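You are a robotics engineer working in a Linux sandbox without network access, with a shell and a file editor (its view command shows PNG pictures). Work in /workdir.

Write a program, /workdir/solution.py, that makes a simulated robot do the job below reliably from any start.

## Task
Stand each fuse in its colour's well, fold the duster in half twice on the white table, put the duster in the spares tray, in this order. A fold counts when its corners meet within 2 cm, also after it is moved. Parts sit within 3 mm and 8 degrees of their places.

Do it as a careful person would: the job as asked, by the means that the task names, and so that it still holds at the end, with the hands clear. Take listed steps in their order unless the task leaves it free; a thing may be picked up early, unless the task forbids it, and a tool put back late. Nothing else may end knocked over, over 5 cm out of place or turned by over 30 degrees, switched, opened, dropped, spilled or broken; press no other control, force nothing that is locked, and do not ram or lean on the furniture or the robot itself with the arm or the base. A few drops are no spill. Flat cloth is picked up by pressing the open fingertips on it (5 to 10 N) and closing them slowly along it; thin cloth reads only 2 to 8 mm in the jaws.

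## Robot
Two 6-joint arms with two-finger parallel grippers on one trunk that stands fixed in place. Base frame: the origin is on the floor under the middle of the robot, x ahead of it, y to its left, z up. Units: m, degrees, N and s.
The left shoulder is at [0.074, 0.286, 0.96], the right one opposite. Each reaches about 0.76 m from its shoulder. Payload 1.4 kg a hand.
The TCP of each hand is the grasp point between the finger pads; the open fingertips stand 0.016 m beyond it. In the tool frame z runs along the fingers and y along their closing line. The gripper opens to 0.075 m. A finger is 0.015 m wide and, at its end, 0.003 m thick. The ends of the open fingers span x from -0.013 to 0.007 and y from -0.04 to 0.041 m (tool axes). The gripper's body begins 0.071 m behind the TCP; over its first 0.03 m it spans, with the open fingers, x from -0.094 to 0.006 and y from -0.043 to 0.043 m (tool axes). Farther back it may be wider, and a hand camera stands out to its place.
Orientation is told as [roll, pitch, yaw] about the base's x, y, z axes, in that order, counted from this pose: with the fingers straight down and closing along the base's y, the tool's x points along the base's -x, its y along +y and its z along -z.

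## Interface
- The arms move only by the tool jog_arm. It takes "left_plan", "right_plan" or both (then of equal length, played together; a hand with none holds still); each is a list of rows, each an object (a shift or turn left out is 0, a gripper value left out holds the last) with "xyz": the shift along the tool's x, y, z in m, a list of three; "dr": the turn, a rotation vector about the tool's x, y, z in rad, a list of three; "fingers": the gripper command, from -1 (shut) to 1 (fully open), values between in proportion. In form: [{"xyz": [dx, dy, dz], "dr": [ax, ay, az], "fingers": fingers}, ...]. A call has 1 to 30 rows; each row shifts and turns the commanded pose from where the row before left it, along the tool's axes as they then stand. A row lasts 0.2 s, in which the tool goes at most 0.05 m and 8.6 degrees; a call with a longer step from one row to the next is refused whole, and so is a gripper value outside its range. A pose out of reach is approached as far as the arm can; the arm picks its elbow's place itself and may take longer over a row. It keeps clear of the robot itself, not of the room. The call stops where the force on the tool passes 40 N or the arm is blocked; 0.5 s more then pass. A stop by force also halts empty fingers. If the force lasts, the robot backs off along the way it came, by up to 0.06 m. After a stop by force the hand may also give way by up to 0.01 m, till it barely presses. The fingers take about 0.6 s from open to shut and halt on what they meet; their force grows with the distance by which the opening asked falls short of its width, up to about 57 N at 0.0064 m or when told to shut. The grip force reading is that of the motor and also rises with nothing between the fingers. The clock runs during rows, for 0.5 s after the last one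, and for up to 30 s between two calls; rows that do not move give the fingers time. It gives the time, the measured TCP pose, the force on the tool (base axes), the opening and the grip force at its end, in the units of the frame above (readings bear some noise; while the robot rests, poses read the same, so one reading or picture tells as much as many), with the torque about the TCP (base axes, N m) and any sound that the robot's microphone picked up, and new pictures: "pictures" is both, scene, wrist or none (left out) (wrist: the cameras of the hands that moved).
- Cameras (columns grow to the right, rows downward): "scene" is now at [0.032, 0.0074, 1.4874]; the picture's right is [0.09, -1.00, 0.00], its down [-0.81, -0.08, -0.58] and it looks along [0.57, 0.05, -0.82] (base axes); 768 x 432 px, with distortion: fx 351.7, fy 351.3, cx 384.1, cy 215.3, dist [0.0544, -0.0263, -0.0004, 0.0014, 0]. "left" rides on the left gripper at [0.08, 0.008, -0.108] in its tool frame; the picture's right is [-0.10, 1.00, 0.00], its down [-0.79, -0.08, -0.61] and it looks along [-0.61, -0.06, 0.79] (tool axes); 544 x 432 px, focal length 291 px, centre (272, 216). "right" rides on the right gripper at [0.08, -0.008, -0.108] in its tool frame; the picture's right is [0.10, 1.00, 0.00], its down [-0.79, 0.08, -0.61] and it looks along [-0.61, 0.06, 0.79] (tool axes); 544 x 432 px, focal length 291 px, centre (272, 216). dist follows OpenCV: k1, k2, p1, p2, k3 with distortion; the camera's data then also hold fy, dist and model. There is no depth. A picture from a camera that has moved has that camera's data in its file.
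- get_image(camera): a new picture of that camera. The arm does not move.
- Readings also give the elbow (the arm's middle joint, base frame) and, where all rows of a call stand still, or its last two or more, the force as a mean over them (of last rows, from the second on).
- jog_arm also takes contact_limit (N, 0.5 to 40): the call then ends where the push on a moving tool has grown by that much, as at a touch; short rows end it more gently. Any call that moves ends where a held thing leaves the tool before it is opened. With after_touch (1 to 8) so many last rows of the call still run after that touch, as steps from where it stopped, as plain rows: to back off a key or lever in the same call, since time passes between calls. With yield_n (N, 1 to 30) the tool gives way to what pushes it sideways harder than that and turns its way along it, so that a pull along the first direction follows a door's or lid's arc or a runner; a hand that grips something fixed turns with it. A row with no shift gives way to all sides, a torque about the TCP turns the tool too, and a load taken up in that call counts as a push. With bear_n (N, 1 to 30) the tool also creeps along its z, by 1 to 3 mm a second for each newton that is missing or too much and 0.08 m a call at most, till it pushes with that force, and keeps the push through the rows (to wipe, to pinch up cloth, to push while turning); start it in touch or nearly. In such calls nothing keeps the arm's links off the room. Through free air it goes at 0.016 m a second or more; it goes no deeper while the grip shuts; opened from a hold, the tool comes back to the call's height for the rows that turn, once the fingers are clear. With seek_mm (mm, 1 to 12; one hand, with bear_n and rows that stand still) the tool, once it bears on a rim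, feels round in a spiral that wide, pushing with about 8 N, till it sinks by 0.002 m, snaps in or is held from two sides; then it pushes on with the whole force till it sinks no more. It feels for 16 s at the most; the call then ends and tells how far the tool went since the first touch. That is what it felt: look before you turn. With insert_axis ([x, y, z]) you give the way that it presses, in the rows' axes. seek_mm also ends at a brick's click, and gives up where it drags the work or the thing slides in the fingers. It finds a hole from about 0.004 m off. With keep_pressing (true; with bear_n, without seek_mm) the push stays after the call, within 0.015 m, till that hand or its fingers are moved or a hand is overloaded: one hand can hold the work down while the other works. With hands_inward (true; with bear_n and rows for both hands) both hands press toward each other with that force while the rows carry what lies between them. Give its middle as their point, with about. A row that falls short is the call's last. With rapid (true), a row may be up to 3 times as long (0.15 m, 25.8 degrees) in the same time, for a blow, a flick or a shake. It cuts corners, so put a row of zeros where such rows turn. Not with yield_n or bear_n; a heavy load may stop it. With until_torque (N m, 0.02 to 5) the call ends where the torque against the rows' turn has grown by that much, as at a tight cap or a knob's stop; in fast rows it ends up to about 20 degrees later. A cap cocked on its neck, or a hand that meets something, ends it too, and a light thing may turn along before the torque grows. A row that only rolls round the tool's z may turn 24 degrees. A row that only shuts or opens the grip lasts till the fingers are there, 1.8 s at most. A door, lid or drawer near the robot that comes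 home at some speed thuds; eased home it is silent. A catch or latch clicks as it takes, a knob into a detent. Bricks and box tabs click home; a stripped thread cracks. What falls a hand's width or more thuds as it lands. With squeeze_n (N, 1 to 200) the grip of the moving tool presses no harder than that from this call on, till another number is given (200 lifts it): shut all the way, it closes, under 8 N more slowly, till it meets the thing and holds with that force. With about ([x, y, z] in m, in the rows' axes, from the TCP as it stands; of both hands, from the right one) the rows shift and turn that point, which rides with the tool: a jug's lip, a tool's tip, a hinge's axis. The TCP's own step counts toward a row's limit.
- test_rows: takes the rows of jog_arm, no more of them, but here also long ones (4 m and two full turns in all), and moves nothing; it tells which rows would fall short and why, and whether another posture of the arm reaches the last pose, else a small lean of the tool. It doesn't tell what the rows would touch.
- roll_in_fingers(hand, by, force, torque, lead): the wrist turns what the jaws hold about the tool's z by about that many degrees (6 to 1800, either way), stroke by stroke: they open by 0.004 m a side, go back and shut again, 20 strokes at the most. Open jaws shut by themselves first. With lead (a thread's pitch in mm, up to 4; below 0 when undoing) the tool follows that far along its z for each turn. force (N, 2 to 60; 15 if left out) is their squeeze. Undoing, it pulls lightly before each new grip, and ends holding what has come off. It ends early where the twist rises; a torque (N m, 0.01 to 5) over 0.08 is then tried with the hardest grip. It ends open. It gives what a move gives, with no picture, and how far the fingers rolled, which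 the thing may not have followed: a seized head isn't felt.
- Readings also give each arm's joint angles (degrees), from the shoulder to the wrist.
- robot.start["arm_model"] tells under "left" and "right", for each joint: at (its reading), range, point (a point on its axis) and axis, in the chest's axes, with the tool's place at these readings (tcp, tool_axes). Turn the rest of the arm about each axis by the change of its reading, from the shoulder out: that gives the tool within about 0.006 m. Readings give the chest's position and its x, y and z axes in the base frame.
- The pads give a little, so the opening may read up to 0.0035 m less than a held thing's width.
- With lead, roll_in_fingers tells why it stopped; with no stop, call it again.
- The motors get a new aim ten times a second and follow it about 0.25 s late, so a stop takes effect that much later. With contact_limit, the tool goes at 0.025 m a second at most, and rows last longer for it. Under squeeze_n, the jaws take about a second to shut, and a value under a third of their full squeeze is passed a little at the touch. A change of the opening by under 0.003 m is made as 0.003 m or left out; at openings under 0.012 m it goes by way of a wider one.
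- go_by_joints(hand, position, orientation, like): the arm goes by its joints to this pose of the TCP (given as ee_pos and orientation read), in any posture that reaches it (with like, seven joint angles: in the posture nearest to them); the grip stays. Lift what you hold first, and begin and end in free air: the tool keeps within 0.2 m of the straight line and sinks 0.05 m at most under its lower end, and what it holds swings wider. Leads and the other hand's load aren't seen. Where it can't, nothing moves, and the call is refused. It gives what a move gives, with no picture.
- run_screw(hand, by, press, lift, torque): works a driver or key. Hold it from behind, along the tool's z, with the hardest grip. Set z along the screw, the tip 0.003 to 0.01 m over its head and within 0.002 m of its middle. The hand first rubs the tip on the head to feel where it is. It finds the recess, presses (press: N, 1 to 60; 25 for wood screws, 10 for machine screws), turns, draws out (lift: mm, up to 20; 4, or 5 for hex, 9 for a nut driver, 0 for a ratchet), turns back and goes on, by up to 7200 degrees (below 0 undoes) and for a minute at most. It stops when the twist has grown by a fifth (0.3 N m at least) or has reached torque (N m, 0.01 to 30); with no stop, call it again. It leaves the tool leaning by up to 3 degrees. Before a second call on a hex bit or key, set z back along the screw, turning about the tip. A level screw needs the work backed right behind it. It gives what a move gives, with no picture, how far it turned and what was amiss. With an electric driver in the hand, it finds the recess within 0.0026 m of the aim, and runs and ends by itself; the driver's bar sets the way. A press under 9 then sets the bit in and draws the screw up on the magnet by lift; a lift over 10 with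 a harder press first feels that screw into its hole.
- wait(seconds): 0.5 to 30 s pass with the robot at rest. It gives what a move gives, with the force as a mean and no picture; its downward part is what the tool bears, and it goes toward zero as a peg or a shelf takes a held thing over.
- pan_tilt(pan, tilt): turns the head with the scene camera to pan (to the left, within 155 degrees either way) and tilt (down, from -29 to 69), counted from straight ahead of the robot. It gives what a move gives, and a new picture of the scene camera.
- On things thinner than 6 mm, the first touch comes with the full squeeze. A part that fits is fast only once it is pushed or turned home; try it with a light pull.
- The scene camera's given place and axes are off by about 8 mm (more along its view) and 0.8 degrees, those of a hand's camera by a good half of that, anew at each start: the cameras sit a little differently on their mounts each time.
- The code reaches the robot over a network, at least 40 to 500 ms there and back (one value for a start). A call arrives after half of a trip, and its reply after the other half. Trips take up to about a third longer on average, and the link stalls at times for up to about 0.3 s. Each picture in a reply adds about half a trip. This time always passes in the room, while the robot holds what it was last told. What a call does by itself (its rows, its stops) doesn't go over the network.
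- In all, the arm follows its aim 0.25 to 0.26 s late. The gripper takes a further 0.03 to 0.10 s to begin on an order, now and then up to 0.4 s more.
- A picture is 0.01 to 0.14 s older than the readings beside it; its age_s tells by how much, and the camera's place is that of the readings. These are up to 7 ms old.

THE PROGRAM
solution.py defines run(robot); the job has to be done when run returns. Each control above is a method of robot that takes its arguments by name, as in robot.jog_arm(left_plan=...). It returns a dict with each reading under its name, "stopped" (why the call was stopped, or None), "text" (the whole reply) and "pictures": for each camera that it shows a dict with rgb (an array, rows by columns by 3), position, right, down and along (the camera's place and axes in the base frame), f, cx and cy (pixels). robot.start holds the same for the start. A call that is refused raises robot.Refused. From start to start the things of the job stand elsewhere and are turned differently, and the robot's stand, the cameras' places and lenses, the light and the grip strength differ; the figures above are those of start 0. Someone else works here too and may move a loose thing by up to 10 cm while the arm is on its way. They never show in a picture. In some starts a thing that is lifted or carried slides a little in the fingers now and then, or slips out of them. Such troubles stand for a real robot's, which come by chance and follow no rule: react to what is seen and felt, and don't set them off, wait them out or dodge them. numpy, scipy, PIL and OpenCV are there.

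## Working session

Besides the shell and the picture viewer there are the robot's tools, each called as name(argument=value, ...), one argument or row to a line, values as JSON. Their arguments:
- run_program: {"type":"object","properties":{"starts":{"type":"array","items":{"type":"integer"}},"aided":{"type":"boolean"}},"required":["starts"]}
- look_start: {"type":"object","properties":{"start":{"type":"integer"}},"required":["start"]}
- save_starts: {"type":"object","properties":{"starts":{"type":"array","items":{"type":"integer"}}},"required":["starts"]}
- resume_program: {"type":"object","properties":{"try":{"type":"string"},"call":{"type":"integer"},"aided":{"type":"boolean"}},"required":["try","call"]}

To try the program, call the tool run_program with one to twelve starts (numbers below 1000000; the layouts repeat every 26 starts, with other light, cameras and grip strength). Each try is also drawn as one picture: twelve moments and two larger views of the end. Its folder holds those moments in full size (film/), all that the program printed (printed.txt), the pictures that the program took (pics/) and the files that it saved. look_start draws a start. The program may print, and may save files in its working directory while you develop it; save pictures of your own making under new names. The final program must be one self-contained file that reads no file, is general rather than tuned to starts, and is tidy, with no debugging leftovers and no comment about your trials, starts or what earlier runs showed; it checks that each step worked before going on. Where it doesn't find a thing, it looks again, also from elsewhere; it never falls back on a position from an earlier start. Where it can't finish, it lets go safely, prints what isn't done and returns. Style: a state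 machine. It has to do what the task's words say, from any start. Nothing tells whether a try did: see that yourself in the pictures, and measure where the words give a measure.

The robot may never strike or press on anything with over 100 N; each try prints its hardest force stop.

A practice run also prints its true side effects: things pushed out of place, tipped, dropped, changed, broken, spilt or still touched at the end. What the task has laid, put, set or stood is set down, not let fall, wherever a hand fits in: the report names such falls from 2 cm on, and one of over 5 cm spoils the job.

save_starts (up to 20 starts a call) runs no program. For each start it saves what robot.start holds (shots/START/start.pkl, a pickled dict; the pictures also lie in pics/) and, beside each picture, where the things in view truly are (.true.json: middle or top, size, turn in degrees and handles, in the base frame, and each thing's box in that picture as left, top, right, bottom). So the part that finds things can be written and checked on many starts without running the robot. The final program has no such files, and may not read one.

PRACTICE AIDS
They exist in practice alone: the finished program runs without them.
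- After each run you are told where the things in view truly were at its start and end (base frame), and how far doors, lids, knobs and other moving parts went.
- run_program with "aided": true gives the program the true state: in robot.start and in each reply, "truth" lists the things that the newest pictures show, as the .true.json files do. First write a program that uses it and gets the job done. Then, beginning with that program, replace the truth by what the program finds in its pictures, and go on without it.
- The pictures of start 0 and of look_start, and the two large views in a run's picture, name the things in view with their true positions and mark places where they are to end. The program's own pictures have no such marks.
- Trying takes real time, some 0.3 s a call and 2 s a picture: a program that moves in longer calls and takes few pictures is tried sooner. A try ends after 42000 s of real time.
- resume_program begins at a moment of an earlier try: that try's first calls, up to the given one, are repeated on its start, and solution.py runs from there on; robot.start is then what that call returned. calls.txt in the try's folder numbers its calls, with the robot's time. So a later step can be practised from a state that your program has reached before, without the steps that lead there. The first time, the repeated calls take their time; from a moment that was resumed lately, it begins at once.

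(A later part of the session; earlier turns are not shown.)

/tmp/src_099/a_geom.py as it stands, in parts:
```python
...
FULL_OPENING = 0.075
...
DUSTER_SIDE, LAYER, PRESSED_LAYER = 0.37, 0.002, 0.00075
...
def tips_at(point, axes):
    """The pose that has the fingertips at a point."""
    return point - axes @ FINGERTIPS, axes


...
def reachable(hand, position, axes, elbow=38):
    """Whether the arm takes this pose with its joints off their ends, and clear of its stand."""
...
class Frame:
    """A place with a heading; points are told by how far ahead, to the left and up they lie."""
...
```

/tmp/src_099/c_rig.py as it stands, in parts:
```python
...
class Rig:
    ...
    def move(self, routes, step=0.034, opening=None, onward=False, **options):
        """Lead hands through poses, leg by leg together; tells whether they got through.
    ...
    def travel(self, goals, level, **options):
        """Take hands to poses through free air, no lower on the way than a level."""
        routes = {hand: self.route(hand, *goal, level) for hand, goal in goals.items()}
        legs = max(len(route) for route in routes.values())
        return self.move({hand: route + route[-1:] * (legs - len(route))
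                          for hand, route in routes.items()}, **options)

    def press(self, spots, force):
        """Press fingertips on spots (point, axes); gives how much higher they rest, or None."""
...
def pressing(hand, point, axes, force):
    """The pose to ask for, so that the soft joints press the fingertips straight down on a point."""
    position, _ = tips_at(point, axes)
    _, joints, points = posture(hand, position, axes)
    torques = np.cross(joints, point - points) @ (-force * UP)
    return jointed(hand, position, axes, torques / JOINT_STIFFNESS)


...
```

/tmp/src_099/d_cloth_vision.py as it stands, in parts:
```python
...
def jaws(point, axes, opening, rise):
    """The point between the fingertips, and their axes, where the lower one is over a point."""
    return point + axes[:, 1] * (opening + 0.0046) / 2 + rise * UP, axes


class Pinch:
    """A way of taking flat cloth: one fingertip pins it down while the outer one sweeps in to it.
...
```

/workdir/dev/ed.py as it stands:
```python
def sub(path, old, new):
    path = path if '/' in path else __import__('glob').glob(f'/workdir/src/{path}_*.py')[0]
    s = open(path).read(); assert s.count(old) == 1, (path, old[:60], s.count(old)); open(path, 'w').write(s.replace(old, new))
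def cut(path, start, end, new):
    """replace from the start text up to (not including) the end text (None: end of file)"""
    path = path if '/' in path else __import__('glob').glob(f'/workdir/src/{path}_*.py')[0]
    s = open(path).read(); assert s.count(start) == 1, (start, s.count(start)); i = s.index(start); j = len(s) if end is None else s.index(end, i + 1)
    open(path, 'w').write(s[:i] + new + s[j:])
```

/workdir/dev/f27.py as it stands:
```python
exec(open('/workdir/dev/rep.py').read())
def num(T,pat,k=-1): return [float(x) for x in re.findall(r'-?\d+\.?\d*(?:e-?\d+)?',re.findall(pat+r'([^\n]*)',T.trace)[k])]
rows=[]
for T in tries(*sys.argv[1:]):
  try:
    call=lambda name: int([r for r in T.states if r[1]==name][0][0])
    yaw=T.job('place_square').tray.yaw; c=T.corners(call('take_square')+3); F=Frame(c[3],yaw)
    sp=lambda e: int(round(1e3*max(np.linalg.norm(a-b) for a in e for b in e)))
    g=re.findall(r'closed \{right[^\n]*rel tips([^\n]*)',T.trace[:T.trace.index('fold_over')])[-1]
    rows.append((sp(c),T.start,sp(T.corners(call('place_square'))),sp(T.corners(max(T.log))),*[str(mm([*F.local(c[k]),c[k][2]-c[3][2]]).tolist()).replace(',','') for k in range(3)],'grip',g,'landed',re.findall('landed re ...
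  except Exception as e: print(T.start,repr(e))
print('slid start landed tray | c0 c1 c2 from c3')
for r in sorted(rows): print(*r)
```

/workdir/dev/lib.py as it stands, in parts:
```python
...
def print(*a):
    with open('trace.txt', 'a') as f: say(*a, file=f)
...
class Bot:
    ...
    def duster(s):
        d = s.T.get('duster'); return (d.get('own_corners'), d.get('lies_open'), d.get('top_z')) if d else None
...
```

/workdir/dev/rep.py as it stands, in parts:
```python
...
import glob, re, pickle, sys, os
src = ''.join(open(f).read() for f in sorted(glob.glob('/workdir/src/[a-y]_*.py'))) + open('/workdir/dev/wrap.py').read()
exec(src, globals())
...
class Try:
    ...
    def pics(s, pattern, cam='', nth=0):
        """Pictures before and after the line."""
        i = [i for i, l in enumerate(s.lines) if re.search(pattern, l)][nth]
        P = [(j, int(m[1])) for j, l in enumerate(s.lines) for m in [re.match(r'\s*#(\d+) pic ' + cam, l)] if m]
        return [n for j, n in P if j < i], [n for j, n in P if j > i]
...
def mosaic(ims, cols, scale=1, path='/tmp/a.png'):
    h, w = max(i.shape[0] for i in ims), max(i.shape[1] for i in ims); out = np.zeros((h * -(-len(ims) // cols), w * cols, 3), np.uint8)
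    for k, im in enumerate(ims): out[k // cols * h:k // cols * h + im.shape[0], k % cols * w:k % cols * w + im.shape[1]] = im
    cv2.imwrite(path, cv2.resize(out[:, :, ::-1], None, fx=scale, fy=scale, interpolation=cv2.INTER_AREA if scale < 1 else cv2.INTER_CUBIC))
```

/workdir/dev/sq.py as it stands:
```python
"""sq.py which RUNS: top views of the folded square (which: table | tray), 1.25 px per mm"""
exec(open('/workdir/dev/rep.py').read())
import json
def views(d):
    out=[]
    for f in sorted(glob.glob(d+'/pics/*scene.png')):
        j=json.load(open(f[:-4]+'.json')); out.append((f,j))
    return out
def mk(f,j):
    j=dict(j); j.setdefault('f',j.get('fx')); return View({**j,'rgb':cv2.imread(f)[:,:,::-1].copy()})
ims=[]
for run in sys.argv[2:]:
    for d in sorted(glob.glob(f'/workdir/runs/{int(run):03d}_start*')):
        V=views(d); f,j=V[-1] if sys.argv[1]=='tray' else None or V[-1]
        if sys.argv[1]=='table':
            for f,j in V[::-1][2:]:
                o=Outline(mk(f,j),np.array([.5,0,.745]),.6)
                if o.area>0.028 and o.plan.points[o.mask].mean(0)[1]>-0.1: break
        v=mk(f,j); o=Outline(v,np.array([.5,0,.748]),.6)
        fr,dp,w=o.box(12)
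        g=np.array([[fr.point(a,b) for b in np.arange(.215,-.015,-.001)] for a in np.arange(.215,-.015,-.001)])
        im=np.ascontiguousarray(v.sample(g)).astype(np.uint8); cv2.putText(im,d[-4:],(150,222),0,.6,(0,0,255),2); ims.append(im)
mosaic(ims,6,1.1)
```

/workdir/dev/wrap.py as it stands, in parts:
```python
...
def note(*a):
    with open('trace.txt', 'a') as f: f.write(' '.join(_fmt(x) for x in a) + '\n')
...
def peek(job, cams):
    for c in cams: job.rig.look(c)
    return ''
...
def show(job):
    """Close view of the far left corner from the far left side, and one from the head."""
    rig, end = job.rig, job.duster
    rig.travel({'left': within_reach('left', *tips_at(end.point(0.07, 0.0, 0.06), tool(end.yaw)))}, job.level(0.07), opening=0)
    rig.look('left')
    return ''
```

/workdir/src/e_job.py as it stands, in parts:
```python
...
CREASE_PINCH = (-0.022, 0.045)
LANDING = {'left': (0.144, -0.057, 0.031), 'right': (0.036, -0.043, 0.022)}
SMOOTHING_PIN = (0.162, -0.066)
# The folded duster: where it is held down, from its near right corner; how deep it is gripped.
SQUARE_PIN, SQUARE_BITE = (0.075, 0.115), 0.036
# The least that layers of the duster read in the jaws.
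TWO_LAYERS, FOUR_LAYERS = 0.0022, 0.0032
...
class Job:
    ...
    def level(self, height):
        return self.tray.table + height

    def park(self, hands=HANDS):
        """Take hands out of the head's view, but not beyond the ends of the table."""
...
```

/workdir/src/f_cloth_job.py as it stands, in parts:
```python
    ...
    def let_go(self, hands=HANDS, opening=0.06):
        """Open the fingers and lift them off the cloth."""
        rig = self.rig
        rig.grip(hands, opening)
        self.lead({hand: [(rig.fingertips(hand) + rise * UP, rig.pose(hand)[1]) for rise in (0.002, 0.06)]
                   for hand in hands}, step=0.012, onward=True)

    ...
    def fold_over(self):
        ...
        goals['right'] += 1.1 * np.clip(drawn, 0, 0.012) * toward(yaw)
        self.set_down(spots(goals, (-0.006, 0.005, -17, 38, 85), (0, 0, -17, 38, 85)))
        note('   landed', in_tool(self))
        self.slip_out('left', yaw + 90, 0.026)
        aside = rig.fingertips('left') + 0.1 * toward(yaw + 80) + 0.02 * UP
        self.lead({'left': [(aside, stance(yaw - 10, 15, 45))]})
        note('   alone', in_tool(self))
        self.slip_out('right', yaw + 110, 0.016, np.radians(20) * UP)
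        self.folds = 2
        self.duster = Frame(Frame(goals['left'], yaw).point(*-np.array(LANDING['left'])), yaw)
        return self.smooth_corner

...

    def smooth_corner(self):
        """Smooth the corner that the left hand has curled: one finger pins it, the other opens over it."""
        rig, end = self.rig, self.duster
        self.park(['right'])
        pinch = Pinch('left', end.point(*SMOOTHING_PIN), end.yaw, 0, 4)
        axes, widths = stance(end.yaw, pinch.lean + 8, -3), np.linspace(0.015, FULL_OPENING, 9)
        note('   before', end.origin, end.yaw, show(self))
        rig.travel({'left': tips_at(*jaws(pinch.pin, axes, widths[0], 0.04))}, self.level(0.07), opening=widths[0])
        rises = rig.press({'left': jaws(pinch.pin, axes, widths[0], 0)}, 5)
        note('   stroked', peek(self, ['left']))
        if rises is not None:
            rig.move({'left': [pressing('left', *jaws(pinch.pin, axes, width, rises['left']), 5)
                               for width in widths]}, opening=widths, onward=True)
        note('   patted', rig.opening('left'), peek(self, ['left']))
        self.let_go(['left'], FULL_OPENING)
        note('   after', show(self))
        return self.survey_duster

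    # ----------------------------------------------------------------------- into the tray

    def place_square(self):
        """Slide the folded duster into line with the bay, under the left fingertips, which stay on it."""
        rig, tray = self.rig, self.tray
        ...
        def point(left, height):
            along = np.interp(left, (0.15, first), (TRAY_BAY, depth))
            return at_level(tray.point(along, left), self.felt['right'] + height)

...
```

View /tmp/a.png

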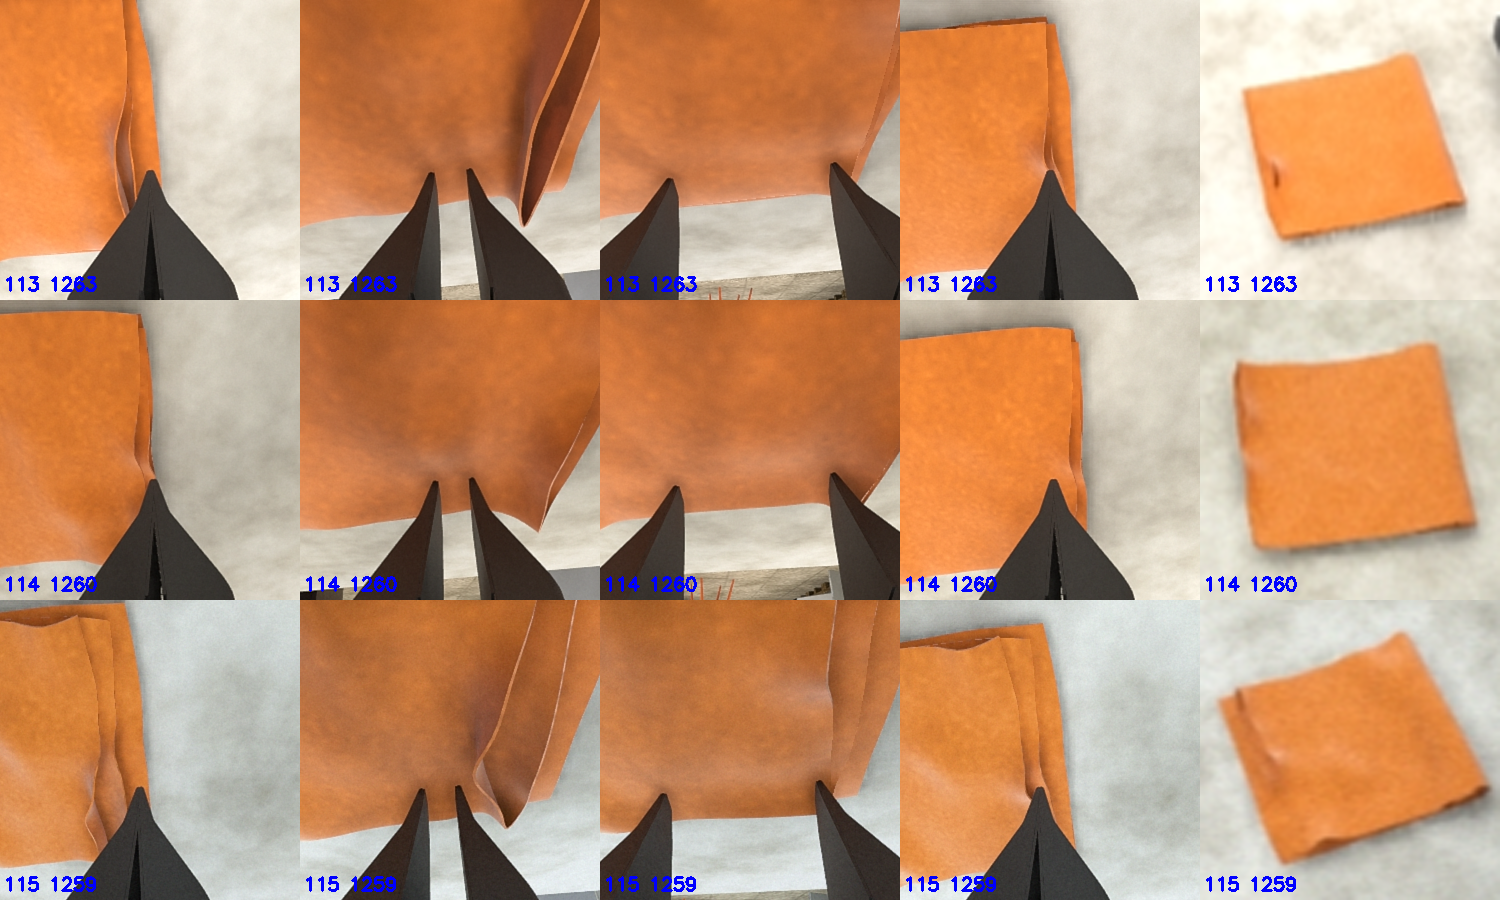

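```bash
cd /workdir && cat > /tmp/e.py <<'EOF'
from ed import *
cut('f', """    def smooth_corner(self):""", """    # ----------------------------------------------------------------------- into the tray""", '''    def smooth_corner(self):
        """Smooth the corner that the left hand has curled: one finger pins it, the other opens over it."""
        def spot(width, rise):
            return jaws(pinch.pin, pinch.spot(width)[1], width, rise)

        rig, widths = self.rig, np.linspace(0.014, FULL_OPENING, 9)
        pinch = Pinch('left', self.duster.point(*SMOOTHING_PIN), self.duster.yaw, -1, 4)
        pinch.lean += 4
        self.park(['right'])
        note('   before', self.duster.origin, self.duster.yaw, show(self))
        rig.travel({'left': tips_at(*spot(widths[0], 0.03))}, self.level(0.07), opening=widths[0])
        rises = rig.press({'left': spot(widths[0], 0)}, 5)
        note('   stroked', peek(self, ['left']))
        if rises is not None:
            rig.move({'left': [pressing('left', *spot(width, rises['left']), 5) for width in widths]},
                     opening=widths, onward=True)
        note('   patted', rig.opening('left'), peek(self, ['left']))
        self.let_go(['left'], FULL_OPENING)
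        note('   after', show(self))
        return self.survey_duster

''')
sub('e', "SMOOTHING_PIN = (0.162, -0.066)\n", "")
sub('e', """# The folded duster: where it is held down, from its near right corner; how deep it is gripped.
SQUARE_PIN, SQUARE_BITE = (0.075, 0.115), 0.036
""", """# The folded duster: where it is held down to smooth and to slide it, from its near right corner;
# how deep it is gripped.
SMOOTHING_PIN, SQUARE_PIN, SQUARE_BITE = (0.162, 0.115), (0.075, 0.115), 0.036
""")
sub('f', """        self.folds = 2
        self.duster = Frame(Frame(goals['left'], yaw).point(*-np.array(LANDING['left'])), yaw)
""", """        corner = Frame(goals['left'], yaw).point(*-np.add(LANDING['left'], (0, DUSTER_SIDE / 2, 0)))
        self.folds, self.duster = 2, Frame(corner, yaw)
""")
sub('e', "(0.144, -0.057, 0.031)", "(0.144, -0.053, 0.031)")
sub('/workdir/dev/wrap.py', "end.point(0.07, 0.0, 0.06)", "end.point(0.15, 0.165, 0.07)")
EOF
PYTHONPATH=dev python /tmp/e.py; cat > /tmp/v.py <<'EOF'
exec(open('/workdir/dev/rep.py').read())
for o,yaw in (([0.393,0.104,0.732],16),([0.43,0.09,0.74],10),([0.45,0.09,0.74],20),([0.47,0.07,0.745],12)):
    end=Frame(o,yaw); p=Pinch('left', end.point(0.162,-0.07), end.yaw, -1, 4); p.lean+=4
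    print(p.lean,[reachable('left',*tips_at(*jaws(p.pin,p.spot(0.014)[1],0.014,r)),elbow=25) for r in (0,0.016,0.03)])
ims=[]
for r,s in ((73,794),(73,799),(81,1061),(82,1202)):
    T=Try(r,s); b,a=T.pics('pinch_edge$','right'); ims.append(cv2.imread(f'{T.d}/p{a[0]:03d}r.png')[:,:,::-1])
mosaic(ims,4,.6)
EOF
python /tmp/v.py; python dev/f23.py 73 81 82 | grep " 794\| 799\| 1061\| 1202\|d03 "
```

```text
32 [True, True, True]
42 [True, True, True]
50 [True, True, True]
54 [True, True, True]
      d03 l03 d12 l12 first span jaw left scene n box end
82 1202 -23 -13 4 -4 -22 347 14 171 183 2 192 377
73 794 1 0 2 8 4 340 15 174 186 1 186 6
81 1061 2 -1 6 5 2 341 20 181 186 1 186 9
```

View /tmp/a.png

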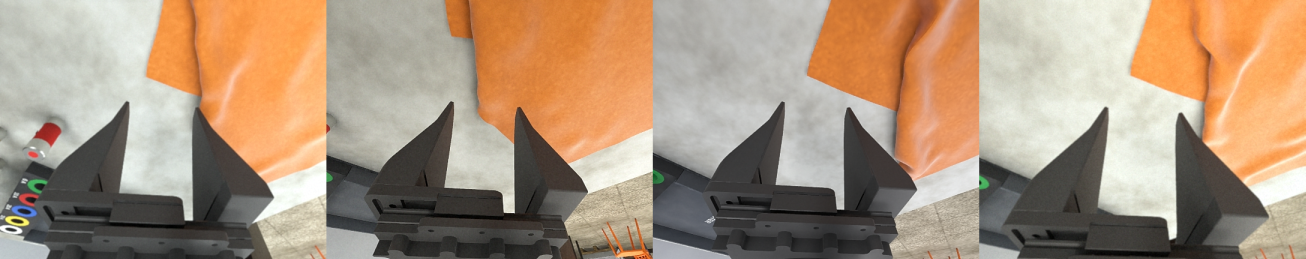

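```bash
cd /workdir && grep -n "^def reachable" -A14 src/a_geom.py; cat > /tmp/v.py <<'EOF'
exec(open('/workdir/dev/rep.py').read())
E=[]
for d in sorted(glob.glob('/workdir/runs/08[0-3]_start*')+glob.glob('/workdir/runs/099_start*')):
    for m in re.finditer(r'stack \[(.*?)\] ([-\d.]+)',open(d+'/trace.txt').read()): E.append((np.array(m[1].split(),float),float(m[2])))
print(len(E), np.percentile([e[0][0] for e in E],[0,50,90,100]),np.percentile([e[0][1] for e in E],[0,50,100]),np.percentile([e[1] for e in E],[0,50,100]))
for by in (0,-15,-25):
  for outer in (-1,0):
    L=[Pinch('left', Frame(o,y).point(0.168+0.08*np.sin(np.radians(by)),-0.07), y+by, outer, 4).lean for o,y in E]
    print(by,outer,np.percentile(L,[0,50,90,100]))
EOF
python /tmp/v.py
```

```text
139:def reachable(hand, position, axes, elbow=38):
140-    """Whether the arm takes this pose with its joints off their ends, and clear of its stand."""
141-    q = posture(hand, position, axes)[0]
142-    if not (q[1] < 110 and elbow < q[2] < 166 and abs(q[3]) < 83 and abs(q[4]) < 75
143-            and abs(q[5]) < 112):
144-        return False
145-    body = [CAMERA_IN_TOOL] + [[x, y, -0.085] for x in (-0.075, -0.01) for y in (-0.04, 0.04)]
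146-    points = position + np.array(body) @ axes.T
147-    margins = np.array([0.04] + [0.027] * 4)
148-    return bool(np.all((points[:, 0] > STAND_FRONT + margins) | (points[:, 2] > STAND_TOP + 0.03)))
149-
150-
151-def balanced(rgb):
152-    """A picture without its colour cast, which is told from its greyish parts."""
153-    pixels = np.float32(rgb[::4, ::4]).reshape(-1, 3)
58 [0.3759 0.4027 0.4231 0.4441] [0.0972 0.115  0.1799] [ 5.398 13.25  18.23 ]
0 -1 [22. 30. 32. 34.]
0 0 [14. 22. 24. 28.]
-15 -1 [14.  20.  22.6 26. ]
-15 0 [10. 16. 20. 22.]
-25 -1 [10. 16. 18. 20.]
-25 0 [ 8. 14. 16. 20.]
```

```bash
cd /workdir && sed -i "s/self.duster.point(\*SMOOTHING_PIN), self.duster.yaw, -1, 4)/self.duster.point(*SMOOTHING_PIN), self.duster.yaw - 15, -1, 4)/" src/f_cloth_job.py; sed -i "s/= (0.162, 0.115), (0.075/= (0.148, 0.118), (0.075/" src/e_job.py; python dev/build.py extra=w2 && V=0 python dev/mock.py 3 c | tail -3
```

```text
2094 lines
The job is done.
time 17.033655166625977
```

run_program(
  starts=[1275,1277,1284,1285,1286,1287,1288,1289,1290,1291,1292,1293],
  aided=true,
)

```text
start 1275: the program ran to its end; ended at 587 s after 320 calls; force stops 0; side effects: none; picture: runs/116_start1275/film.png
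truly, at the start (base frame, m): green spare fuse middle [0.306, -0.33, 0.769], turned -76.0 degrees; red spare fuse middle [0.301, -0.127, 0.769], turned -52.0 degrees; blue spare fuse middle [0.342, -0.467, 0.769], turned -68.0 degrees; yellow spare fuse middle [0.304, -0.233, 0.769], turned -93.0 degrees; white spare fuse middle [0.323, -0.42, 0.769], turned -92.0 degrees; duster middle [0.469, 0.184, 0.762], its own corners [[0.407, 0.269, 0.741], [0.392, 0.139, 0.768], [0.453, 0.082, 0.741], [0.573, 0.306, 0.741]], 29% lying open; white table top [0.533, -0.021, 0.74], turned -81.0 degrees; spares tray top [0.574, -0.318, 0.744], turned -81.0 degrees; spares tray middle [0.544, -0.323, 0.755], turned -81.0 degrees
truly, at the end (base frame, m): green spare fuse middle [0.403, -0.241, 0.773], turned -76.0 degrees; red spare fuse middle [0.41, -0.291, 0.773], turned -52.0 degrees; blue spare fuse middle [0.418, -0.342, 0.773], turned -27.0 degrees; yellow spare fuse middle [0.425, -0.393, 0.773], turned -93.0 degrees; white spare fuse middle [0.433, -0.443, 0.773], turned -92.0 degrees; duster middle [0.567, -0.338, 0.749], its own corners [[0.493, -0.244, 0.747], [0.497, -0.233, 0.746], [0.494, -0.239, 0.751], [0.494, -0.244, 0.745]], 25% lying open; white table top [0.533, -0.021, 0.74], turned -81.0 degrees; spares tray top [0.574, -0.318, 0.744], turned -81.0 degrees; spares tray middle [0.544, -0.323, 0.755], turned -81.0 degrees
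The job is done.

start 1277: the program ran to its end; ended at 554 s after 282 calls; force stops 0; side effects: none; picture: runs/116_start1277/film.png
truly, at the start (base frame, m): green spare fuse middle [0.298, -0.284, 0.769], turned -94.0 degrees; red spare fuse middle [0.269, -0.168, 0.769], turned -86.0 degrees; blue spare fuse middle [0.311, -0.423, 0.769], turned -100.0 degrees; yellow spare fuse middle [0.285, -0.218, 0.769], turned -92.0 degrees; white spare fuse middle [0.3, -0.333, 0.769], turned -75.0 degrees; duster middle [0.479, 0.199, 0.762], its own corners [[0.423, 0.288, 0.741], [0.398, 0.16, 0.768], [0.455, 0.098, 0.741], [0.592, 0.312, 0.741]], 29% lying open; white table top [0.527, -0.01, 0.74], turned -86.0 degrees; spares tray top [0.545, -0.31, 0.744], turned -86.0 degrees; spares tray middle [0.514, -0.312, 0.755], turned -86.0 degrees
truly, at the end (base frame, m): green spare fuse middle [0.38, -0.219, 0.773], turned -134.0 degrees; red spare fuse middle [0.384, -0.271, 0.773], turned -141.0 degrees; blue spare fuse middle [0.387, -0.322, 0.773], turned -100.0 degrees; yellow spare fuse middle [0.392, -0.372, 0.773], turned -62.0 degrees; white spare fuse middle [0.395, -0.424, 0.773], turned -75.0 degrees; duster middle [0.539, -0.306, 0.749], its own corners [[0.443, -0.229, 0.747], [0.451, -0.22, 0.747], [0.452, -0.221, 0.749], [0.445, -0.232, 0.745]], 26% lying open; white table top [0.527, -0.01, 0.74], turned -86.0 degrees; spares tray top [0.545, -0.31, 0.744], turned -86.0 degrees; spares tray middle [0.514, -0.312, 0.755], turned -86.0 degrees
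The job is done.

start 1284: the program ran to its end; ended at 547 s after 305 calls; force stops 0; side effects: none; picture: runs/116_start1284/film.png
truly, at the start (base frame, m): green spare fuse middle [0.333, -0.297, 0.769], turned -60.0 degrees; red spare fuse middle [0.296, -0.118, 0.769], turned -77.0 degrees; blue spare fuse middle [0.362, -0.415, 0.769], turned -109.0 degrees; yellow spare fuse middle [0.31, -0.249, 0.769], turned -71.0 degrees; white spare fuse middle [0.34, -0.364, 0.769], turned -54.0 degrees; duster middle [0.413, 0.233, 0.762], its own corners [[0.342, 0.309, 0.741], [0.342, 0.179, 0.768], [0.41, 0.129, 0.741], [0.502, 0.366, 0.741]], 29% lying open; white table top [0.501, 0.037, 0.74], turned -75.0 degrees; spares tray top [0.577, -0.254, 0.744], turned -75.0 degrees; spares tray middle [0.547, -0.262, 0.755], turned -75.0 degrees
truly, at the end (base frame, m): green spare fuse middle [0.397, -0.197, 0.773], turned -30.0 degrees; red spare fuse middle [0.411, -0.245, 0.773], turned -77.0 degrees; blue spare fuse middle [0.424, -0.295, 0.773], turned -79.0 degrees; yellow spare fuse middle [0.438, -0.345, 0.773], turned -71.0 degrees; white spare fuse middle [0.452, -0.395, 0.773], turned -53.0 degrees; duster middle [0.574, -0.263, 0.748], its own corners [[0.484, -0.179, 0.747], [0.487, -0.182, 0.748], [0.484, -0.183, 0.749], [0.484, -0.179, 0.745]], 26% lying open; white table top [0.501, 0.037, 0.74], turned -75.0 degrees; spares tray top [0.577, -0.254, 0.744], turned -75.0 degrees; spares tray middle [0.547, -0.262, 0.755], turned -75.0 degrees
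The job is done.

start 1285: the program ran to its end; ended at 565 s after 285 calls; force stops 0; side effects: none; picture: runs/116_start1285/film.png
truly, at the start (base frame, m): green spare fuse middle [0.34, -0.308, 0.769], turned -90.0 degrees; red spare fuse middle [0.375, -0.114, 0.769], turned -90.0 degrees; blue spare fuse middle [0.396, -0.472, 0.769], turned -76.0 degrees; yellow spare fuse middle [0.33, -0.229, 0.769], turned -88.0 degrees; white spare fuse middle [0.348, -0.383, 0.769], turned -77.0 degrees; duster middle [0.446, 0.207, 0.762], its own corners [[0.376, 0.285, 0.741], [0.373, 0.155, 0.768], [0.44, 0.104, 0.741], [0.538, 0.338, 0.741]], 29% lying open; white table top [0.529, 0.009, 0.74], turned -76.0 degrees; spares tray top [0.597, -0.283, 0.744], turned -76.0 degrees; spares tray middle [0.567, -0.291, 0.755], turned -76.0 degrees
truly, at the end (base frame, m): green spare fuse middle [0.419, -0.223, 0.773], turned -90.0 degrees; red spare fuse middle [0.431, -0.272, 0.773], turned -90.0 degrees; blue spare fuse middle [0.444, -0.321, 0.773], turned -76.0 degrees; yellow spare fuse middle [0.456, -0.371, 0.773], turned -88.0 degrees; white spare fuse middle [0.468, -0.421, 0.773], turned -77.0 degrees; duster middle [0.589, -0.279, 0.749], its own corners [[0.52, -0.18, 0.747], [0.524, -0.178, 0.756], [0.52, -0.18, 0.756], [0.515, -0.181, 0.745]], 26% lying open; white table top [0.529, 0.009, 0.74], turned -76.0 degrees; spares tray top [0.597, -0.283, 0.744], turned -76.0 degrees; spares tray middle [0.567, -0.291, 0.755], turned -76.0 degrees
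The job is done.

start 1286: the program ran to its end; ended at 576 s after 319 calls; force stops 0; side effects: none; picture: runs/116_start1286/film.png
truly, at the start (base frame, m): green spare fuse middle [0.278, -0.248, 0.769], turned -93.0 degrees; red spare fuse middle [0.289, -0.133, 0.769], turned -97.0 degrees; blue spare fuse middle [0.327, -0.425, 0.769], turned -71.0 degrees; yellow spare fuse middle [0.294, -0.201, 0.769], turned -89.0 degrees; white spare fuse middle [0.289, -0.311, 0.769], turned -88.0 degrees; duster middle [0.431, 0.251, 0.762], its own corners [[0.367, 0.334, 0.741], [0.355, 0.205, 0.768], [0.417, 0.148, 0.741], [0.533, 0.374, 0.741]], 29% lying open; white table top [0.499, 0.047, 0.74], turned -80.0 degrees; spares tray top [0.545, -0.249, 0.744], turned -80.0 degrees; spares tray middle [0.514, -0.254, 0.755], turned -80.0 degrees
truly, at the end (base frame, m): green spare fuse middle [0.373, -0.174, 0.773], turned -133.0 degrees; red spare fuse middle [0.381, -0.224, 0.773], turned -127.0 degrees; blue spare fuse middle [0.39, -0.276, 0.773], turned -69.0 degrees; yellow spare fuse middle [0.398, -0.327, 0.773], turned -108.0 degrees; white spare fuse middle [0.407, -0.377, 0.773], turned -117.0 degrees; duster middle [0.542, -0.252, 0.749], its own corners [[0.448, -0.183, 0.747], [0.438, -0.181, 0.745], [0.437, -0.187, 0.748], [0.447, -0.182, 0.745]], 26% lying open; white table top [0.499, 0.047, 0.74], turned -80.0 degrees; spares tray top [0.545, -0.249, 0.744], turned -80.0 degrees; spares tray middle [0.514, -0.254, 0.755], turned -80.0 degrees
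The job is done.

start 1287: the program ran to its end; ended at 341 s after 154 calls; force stops 0; side effects: none; picture: runs/116_start1287/film.png
truly, at the start (base frame, m): green spare fuse middle [0.347, -0.313, 0.769], turned -78.0 degrees; red spare fuse middle [0.381, -0.116, 0.769], turned -55.0 degrees; blue spare fuse middle [0.384, -0.422, 0.769], turned -68.0 degrees; yellow spare fuse middle [0.3, -0.123, 0.769], turned -52.0 degrees; white spare fuse middle [0.33, -0.269, 0.769], turned -44.0 degrees; duster middle [0.439, 0.206, 0.762], its own corners [[0.367, 0.283, 0.741], [0.368, 0.153, 0.768], [0.435, 0.103, 0.741], [0.528, 0.339, 0.741]], 29% lying open; white table top [0.527, 0.011, 0.74], turned -75.0 degrees; spares tray top [0.603, -0.28, 0.744], turned -75.0 degrees; spares tray middle [0.573, -0.288, 0.755], turned -75.0 degrees
truly, at the end (base frame, m): green spare fuse middle [0.423, -0.223, 0.773], turned -38.0 degrees; red spare fuse middle [0.437, -0.272, 0.773], turned -55.0 degrees; blue spare fuse middle [0.45, -0.321, 0.773], turned -69.0 degrees; yellow spare fuse middle [0.463, -0.371, 0.773], turned -52.0 degrees; white spare fuse middle [0.477, -0.42, 0.773], turned -44.0 degrees; duster middle [0.439, 0.206, 0.762], its own corners [[0.367, 0.283, 0.741], [0.368, 0.153, 0.768], [0.435, 0.103, 0.741], [0.528, 0.339, 0.741]], 29% lying open; white table top [0.527, 0.011, 0.74], turned -75.0 degrees; spares tray top [0.603, -0.28, 0.744], turned -75.0 degrees; spares tray middle [0.573, -0.288, 0.755], turned -75.0 degrees
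Not done: fold the duster twice; put the duster in the tray

start 1288: the program ran to its end; ended at 581 s after 299 calls; force stops 0; side effects: none; picture: runs/116_start1288/film.png
truly, at the start (base frame, m): green spare fuse middle [0.334, -0.312, 0.769], turned -83.0 degrees; red spare fuse middle [0.346, -0.11, 0.769], turned -68.0 degrees; blue spare fuse middle [0.347, -0.473, 0.769], turned -62.0 degrees; yellow spare fuse middle [0.302, -0.183, 0.769], turned -58.0 degrees; white spare fuse middle [0.328, -0.248, 0.769], turned -64.0 degrees; duster middle [0.449, 0.201, 0.762], its own corners [[0.383, 0.283, 0.741], [0.373, 0.154, 0.768], [0.437, 0.098, 0.741], [0.548, 0.327, 0.741]], 29% lying open; white table top [0.521, -0.001, 0.74], turned -79.0 degrees; spares tray top [0.574, -0.296, 0.744], turned -79.0 degrees; spares tray middle [0.543, -0.302, 0.755], turned -79.0 degrees
truly, at the end (base frame, m): green spare fuse middle [0.399, -0.225, 0.773], turned -83.0 degrees; red spare fuse middle [0.409, -0.275, 0.773], turned -68.0 degrees; blue spare fuse middle [0.418, -0.326, 0.773], turned -62.0 degrees; yellow spare fuse middle [0.428, -0.376, 0.773], turned -58.0 degrees; white spare fuse middle [0.438, -0.427, 0.773], turned -64.0 degrees; duster middle [0.562, -0.287, 0.751], its own corners [[0.491, -0.187, 0.747], [0.482, -0.188, 0.745], [0.473, -0.198, 0.75], [0.513, -0.183, 0.752]], 26% lying open; white table top [0.521, -0.001, 0.74], turned -79.0 degrees; spares tray top [0.574, -0.296, 0.744], turned -79.0 degrees; spares tray middle [0.543, -0.302, 0.755], turned -79.0 degrees
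The job is done.

start 1289: the program ran to its end; ended at 626 s after 323 calls; force stops 0; side effects: none; picture: runs/116_start1289/film.png
truly, at the start (base frame, m): green spare fuse middle [0.32, -0.288, 0.769], turned -56.0 degrees; red spare fuse middle [0.3, -0.082, 0.769], turned -102.0 degrees; blue spare fuse middle [0.361, -0.422, 0.769], turned -104.0 degrees; yellow spare fuse middle [0.318, -0.231, 0.769], turned -62.0 degrees; white spare fuse middle [0.347, -0.366, 0.769], turned -88.0 degrees; duster middle [0.415, 0.23, 0.762], its own corners [[0.344, 0.307, 0.741], [0.344, 0.177, 0.768], [0.411, 0.127, 0.741], [0.504, 0.363, 0.741]], 29% lying open; white table top [0.503, 0.034, 0.74], turned -75.0 degrees; spares tray top [0.578, -0.256, 0.744], turned -75.0 degrees; spares tray middle [0.548, -0.264, 0.755], turned -75.0 degrees
truly, at the end (base frame, m): green spare fuse middle [0.398, -0.198, 0.773], turned -56.0 degrees; red spare fuse middle [0.412, -0.249, 0.773], turned -100.0 degrees; blue spare fuse middle [0.425, -0.298, 0.773], turned -105.0 degrees; yellow spare fuse middle [0.439, -0.347, 0.773], turned -62.0 degrees; white spare fuse middle [0.452, -0.397, 0.773], turned -89.0 degrees; duster middle [0.576, -0.272, 0.749], its own corners [[0.484, -0.191, 0.746], [0.486, -0.19, 0.748], [0.487, -0.194, 0.752], [0.485, -0.189, 0.745]], 25% lying open; white table top [0.503, 0.034, 0.74], turned -75.0 degrees; spares tray top [0.578, -0.256, 0.744], turned -75.0 degrees; spares tray middle [0.548, -0.264, 0.755], turned -75.0 degrees
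The job is done.

start 1290: the program ran to its end; ended at 584 s after 341 calls; force stops 0; side effects: none; picture: runs/116_start1290/film.png
truly, at the start (base frame, m): green spare fuse middle [0.306, -0.284, 0.769], turned -70.0 degrees; red spare fuse middle [0.279, -0.124, 0.769], turned -102.0 degrees; blue spare fuse middle [0.499, -0.452, 0.769], turned -71.0 degrees; yellow spare fuse middle [0.332, -0.216, 0.769], turned -81.0 degrees; white spare fuse middle [0.342, -0.345, 0.769], turned -86.0 degrees; duster middle [0.42, 0.24, 0.762], its own corners [[0.349, 0.317, 0.741], [0.347, 0.187, 0.768], [0.414, 0.136, 0.741], [0.51, 0.371, 0.741]], 29% lying open; white table top [0.505, 0.043, 0.74], turned -75.0 degrees; spares tray top [0.576, -0.249, 0.744], turned -75.0 degrees; spares tray middle [0.546, -0.257, 0.755], turned -75.0 degrees
truly, at the end (base frame, m): green spare fuse middle [0.397, -0.189, 0.773], turned -70.0 degrees; red spare fuse middle [0.41, -0.239, 0.773], turned -141.0 degrees; blue spare fuse middle [0.424, -0.289, 0.773], turned -71.0 degrees; yellow spare fuse middle [0.436, -0.337, 0.773], turned -82.0 degrees; white spare fuse middle [0.448, -0.387, 0.773], turned -86.0 degrees; duster middle [0.57, -0.26, 0.75], its own corners [[0.48, -0.179, 0.747], [0.478, -0.178, 0.748], [0.479, -0.182, 0.752], [0.479, -0.18, 0.745]], 25% lying open; white table top [0.505, 0.043, 0.74], turned -75.0 degrees; spares tray top [0.576, -0.249, 0.744], turned -75.0 degrees; spares tray middle [0.546, -0.257, 0.755], turned -75.0 degrees
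The job is done.

start 1291: the program ran to its end; ended at 610 s after 373 calls; force stops 0; side effects: none; picture: runs/116_start1291/film.png
truly, at the start (base frame, m): green spare fuse middle [0.344, -0.306, 0.769], turned -85.0 degrees; red spare fuse middle [0.368, -0.11, 0.769], turned -98.0 degrees; blue spare fuse middle [0.382, -0.433, 0.769], turned -71.0 degrees; yellow spare fuse middle [0.324, -0.259, 0.769], turned -60.0 degrees; white spare fuse middle [0.365, -0.375, 0.769], turned -80.0 degrees; duster middle [0.441, 0.207, 0.762], its own corners [[0.371, 0.285, 0.741], [0.369, 0.155, 0.768], [0.436, 0.104, 0.741], [0.532, 0.338, 0.741]], 29% lying open; white table top [0.526, 0.01, 0.74], turned -76.0 degrees; spares tray top [0.597, -0.282, 0.744], turned -76.0 degrees; spares tray middle [0.567, -0.29, 0.755], turned -76.0 degrees
truly, at the end (base frame, m): green spare fuse middle [0.418, -0.222, 0.773], turned -45.0 degrees; red spare fuse middle [0.431, -0.272, 0.773], turned -98.0 degrees; blue spare fuse middle [0.443, -0.322, 0.773], turned -70.0 degrees; yellow spare fuse middle [0.456, -0.371, 0.773], turned -60.0 degrees; white spare fuse middle [0.47, -0.421, 0.773], turned -80.0 degrees; duster middle [0.595, -0.297, 0.749], its own corners [[0.516, -0.205, 0.746], [0.516, -0.204, 0.747], [0.516, -0.205, 0.749], [0.519, -0.203, 0.745]], 25% lying open; white table top [0.526, 0.01, 0.74], turned -76.0 degrees; spares tray top [0.597, -0.282, 0.744], turned -76.0 degrees; spares tray middle [0.567, -0.29, 0.755], turned -76.0 degrees
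The job is done.

start 1292: the program ran to its end; ended at 562 s after 273 calls; force stops 0; side effects: none; picture: runs/116_start1292/film.png
truly, at the start (base frame, m): green spare fuse middle [0.299, -0.283, 0.769], turned -80.0 degrees; red spare fuse middle [0.252, -0.119, 0.769], turned -88.0 degrees; blue spare fuse middle [0.326, -0.393, 0.769], turned -78.0 degrees; yellow spare fuse middle [0.278, -0.201, 0.769], turned -99.0 degrees; white spare fuse middle [0.311, -0.342, 0.769], turned -83.0 degrees; duster middle [0.422, 0.238, 0.762], its own corners [[0.356, 0.319, 0.741], [0.347, 0.189, 0.768], [0.411, 0.135, 0.741], [0.52, 0.364, 0.741]], 29% lying open; white table top [0.496, 0.036, 0.74], turned -79.0 degrees; spares tray top [0.551, -0.259, 0.744], turned -79.0 degrees; spares tray middle [0.521, -0.265, 0.755], turned -79.0 degrees
truly, at the end (base frame, m): green spare fuse middle [0.376, -0.19, 0.773], turned -80.0 degrees; red spare fuse middle [0.386, -0.24, 0.773], turned -138.0 degrees; blue spare fuse middle [0.396, -0.29, 0.773], turned -38.0 degrees; yellow spare fuse middle [0.407, -0.34, 0.773], turned -129.0 degrees; white spare fuse middle [0.417, -0.391, 0.773], turned -84.0 degrees; duster middle [0.545, -0.261, 0.748], its own corners [[0.451, -0.184, 0.747], [0.445, -0.183, 0.748], [0.445, -0.189, 0.757], [0.453, -0.185, 0.745]], 26% lying open; white table top [0.496, 0.036, 0.74], turned -79.0 degrees; spares tray top [0.551, -0.259, 0.744], turned -79.0 degrees; spares tray middle [0.521, -0.265, 0.755], turned -79.0 degrees
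The job is done.

start 1293: the program ran to its end; ended at 491 s after 290 calls; force stops 0; side effects: none; picture: runs/116_start1293/film.png
truly, at the start (base frame, m): green spare fuse middle [0.291, -0.306, 0.769], turned -87.0 degrees; red spare fuse middle [0.353, -0.138, 0.769], turned -96.0 degrees; blue spare fuse middle [0.422, -0.507, 0.769], turned -84.0 degrees; yellow spare fuse middle [0.283, -0.181, 0.769], turned -100.0 degrees; white spare fuse middle [0.318, -0.396, 0.769], turned -75.0 degrees; duster middle [0.466, 0.179, 0.762], its own corners [[0.406, 0.265, 0.741], [0.388, 0.136, 0.768], [0.448, 0.077, 0.741], [0.573, 0.298, 0.741]], 29% lying open; white table top [0.525, -0.028, 0.74], turned -83.0 degrees; spares tray top [0.558, -0.326, 0.744], turned -83.0 degrees; spares tray middle [0.528, -0.33, 0.755], turned -83.0 degrees
truly, at the end (base frame, m): green spare fuse middle [0.389, -0.244, 0.773], turned -88.0 degrees; red spare fuse middle [0.395, -0.295, 0.773], turned -95.0 degrees; blue spare fuse middle [0.402, -0.345, 0.773], turned -86.0 degrees; yellow spare fuse middle [0.407, -0.396, 0.773], turned -99.0 degrees; white spare fuse middle [0.414, -0.447, 0.773], turned -75.0 degrees; duster middle [0.554, -0.333, 0.748], its own corners [[0.483, -0.233, 0.747], [0.486, -0.232, 0.747], [0.484, -0.233, 0.757], [0.483, -0.233, 0.745]], 25% lying open; white table top [0.525, -0.028, 0.74], turned -83.0 degrees; spares tray top [0.558, -0.326, 0.744], turned -83.0 degrees; spares tray middle [0.528, -0.33, 0.755], turned -83.0 degrees
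The job is done.
```

```bash
cd /workdir && R=$(ls runs | tail -1 | cut -c1-3); echo $R; python dev/f23.py $R | head -14; python dev/f27.py $R; python dev/sq.py table $R; cp /tmp/a.png /tmp/b.png; python dev/sq.py tray $R; python -c "
import cv2,numpy as np; cv2.imwrite('/tmp/a.png',np.vstack([cv2.imread('/tmp/b.png'),cv2.imread('/tmp/a.png')]))"
```

```text
116
1287 ValueError('substring not found')
      d03 l03 d12 l12 first span jaw left scene n box end
116 1288 -28 -8 2 -2 -25 338 18 176 180 1 195 43
116 1289 -6 -4 0 11 -6 341 16 195 189 4 186 9
116 1291 -5 -3 6 6 -5 341 16 186 190 3 190 5
116 1292 -3 5 5 4 -3 347 16 178 186 1 186 15
116 1275 -3 2 4 5 -2 339 17 180 191 2 189 12
116 1293 -2 3 2 5 -2 345 17 179 189 1 191 12
116 1277 -1 2 5 10 -1 335 16 186 190 2 190 14
116 1284 -1 2 2 7 -2 335 17 180 186 2 186 6
116 1290 1 1 2 7 10 338 18 174 185 1 186 7
116 1286 3 -8 1 4 9 336 19 178 187 2 187 12
116 1285 5 4 9 10 11 338 16 176 181 1 183 15
{'d03': 1.0, 'l03': 0.52, 'd12': 0.32, 'l12': 0.66, 'first': 0.95, 'span': -0.07, 'jaw': -0.14, 'left': -0.07, 'scene': 0.34, 'n': 0.03, 'box': -0.79, 'end': -0.83}
1287 IndexError('list index out of range')
slid start landed tray | c0 c1 c2 from c3
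5 1290 6 7 [0 2 1] [1 2 3] [1 2 5] grip  [[-11 -14 17] [-13 -20 16]] landed  [[-14 27 30] [-11 36 33]]
8 1284 9 6 [-2 3 2] [3 -3 3] [2 -4 5] grip  [[-17 -20 12] [-21 -23 13]] landed  [[-16 20 22] [-18 22 27]]
10 1286 11 12 [2 -6 2] [-5 -3 1] [-5 -8 3] grip  [[-3 -35 12] [-8 -32 12]] landed  [[-2 14 23] [-5 14 27]]
10 1291 10 5 [-6 -2 0] [-3 -9 3] [-4 -7 4] grip  [[-17 -13 17] [-21 -13 15]] landed  [[-19 34 32] [-19 37 35]]
11 1293 12 12 [-2 2 2] [1 -8 3] [-2 -5 6] grip  [[-29 -28 13] [-32 -34 14]] landed  [[-25 17 20] [-23 28 25]]
14 1289 14 9 [-6 -4 2] [-2 -8 4] [-2 -11 8] grip  [[-14 -27 11] [-21 -32 13]] landed  [[-13 10 23] [-14 18 29]]
15 1275 15 12 [-3 1 2] [1 15 0] [-3 6 6] grip  [[-19 -25 9] [-21 -30 10]] landed  [[-18 25 17] [-17 34 22]]
16 1277 15 14 [-3 1 2] [9 12 2] [10 10 4] grip  [[-28 -22 10] [-29 -27 9]] landed  [[-24 17 16] [-21 24 20]]
16 1285 17 15 [3 5 3] [7 10 11] [3 10 13] grip  [[-14 -19 12] [-17 -25 12]] landed  [[-15 38 25] [-14 48 30]]
16 1292 16 15 [-4 4 1] [-8 6 3] [-11 -1 11] grip  [[-12 -38 12] [-16 -42 12]] landed  [[-8 8 19] [-8 16 23]]
38 1288 38 43 [-26 -9 -3] [-30 -12 -3] [-33 -19 4] grip  [[-6 -39 10] [-11 -37 9]] landed  [[-7 11 19] [-8 12 23]]
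```

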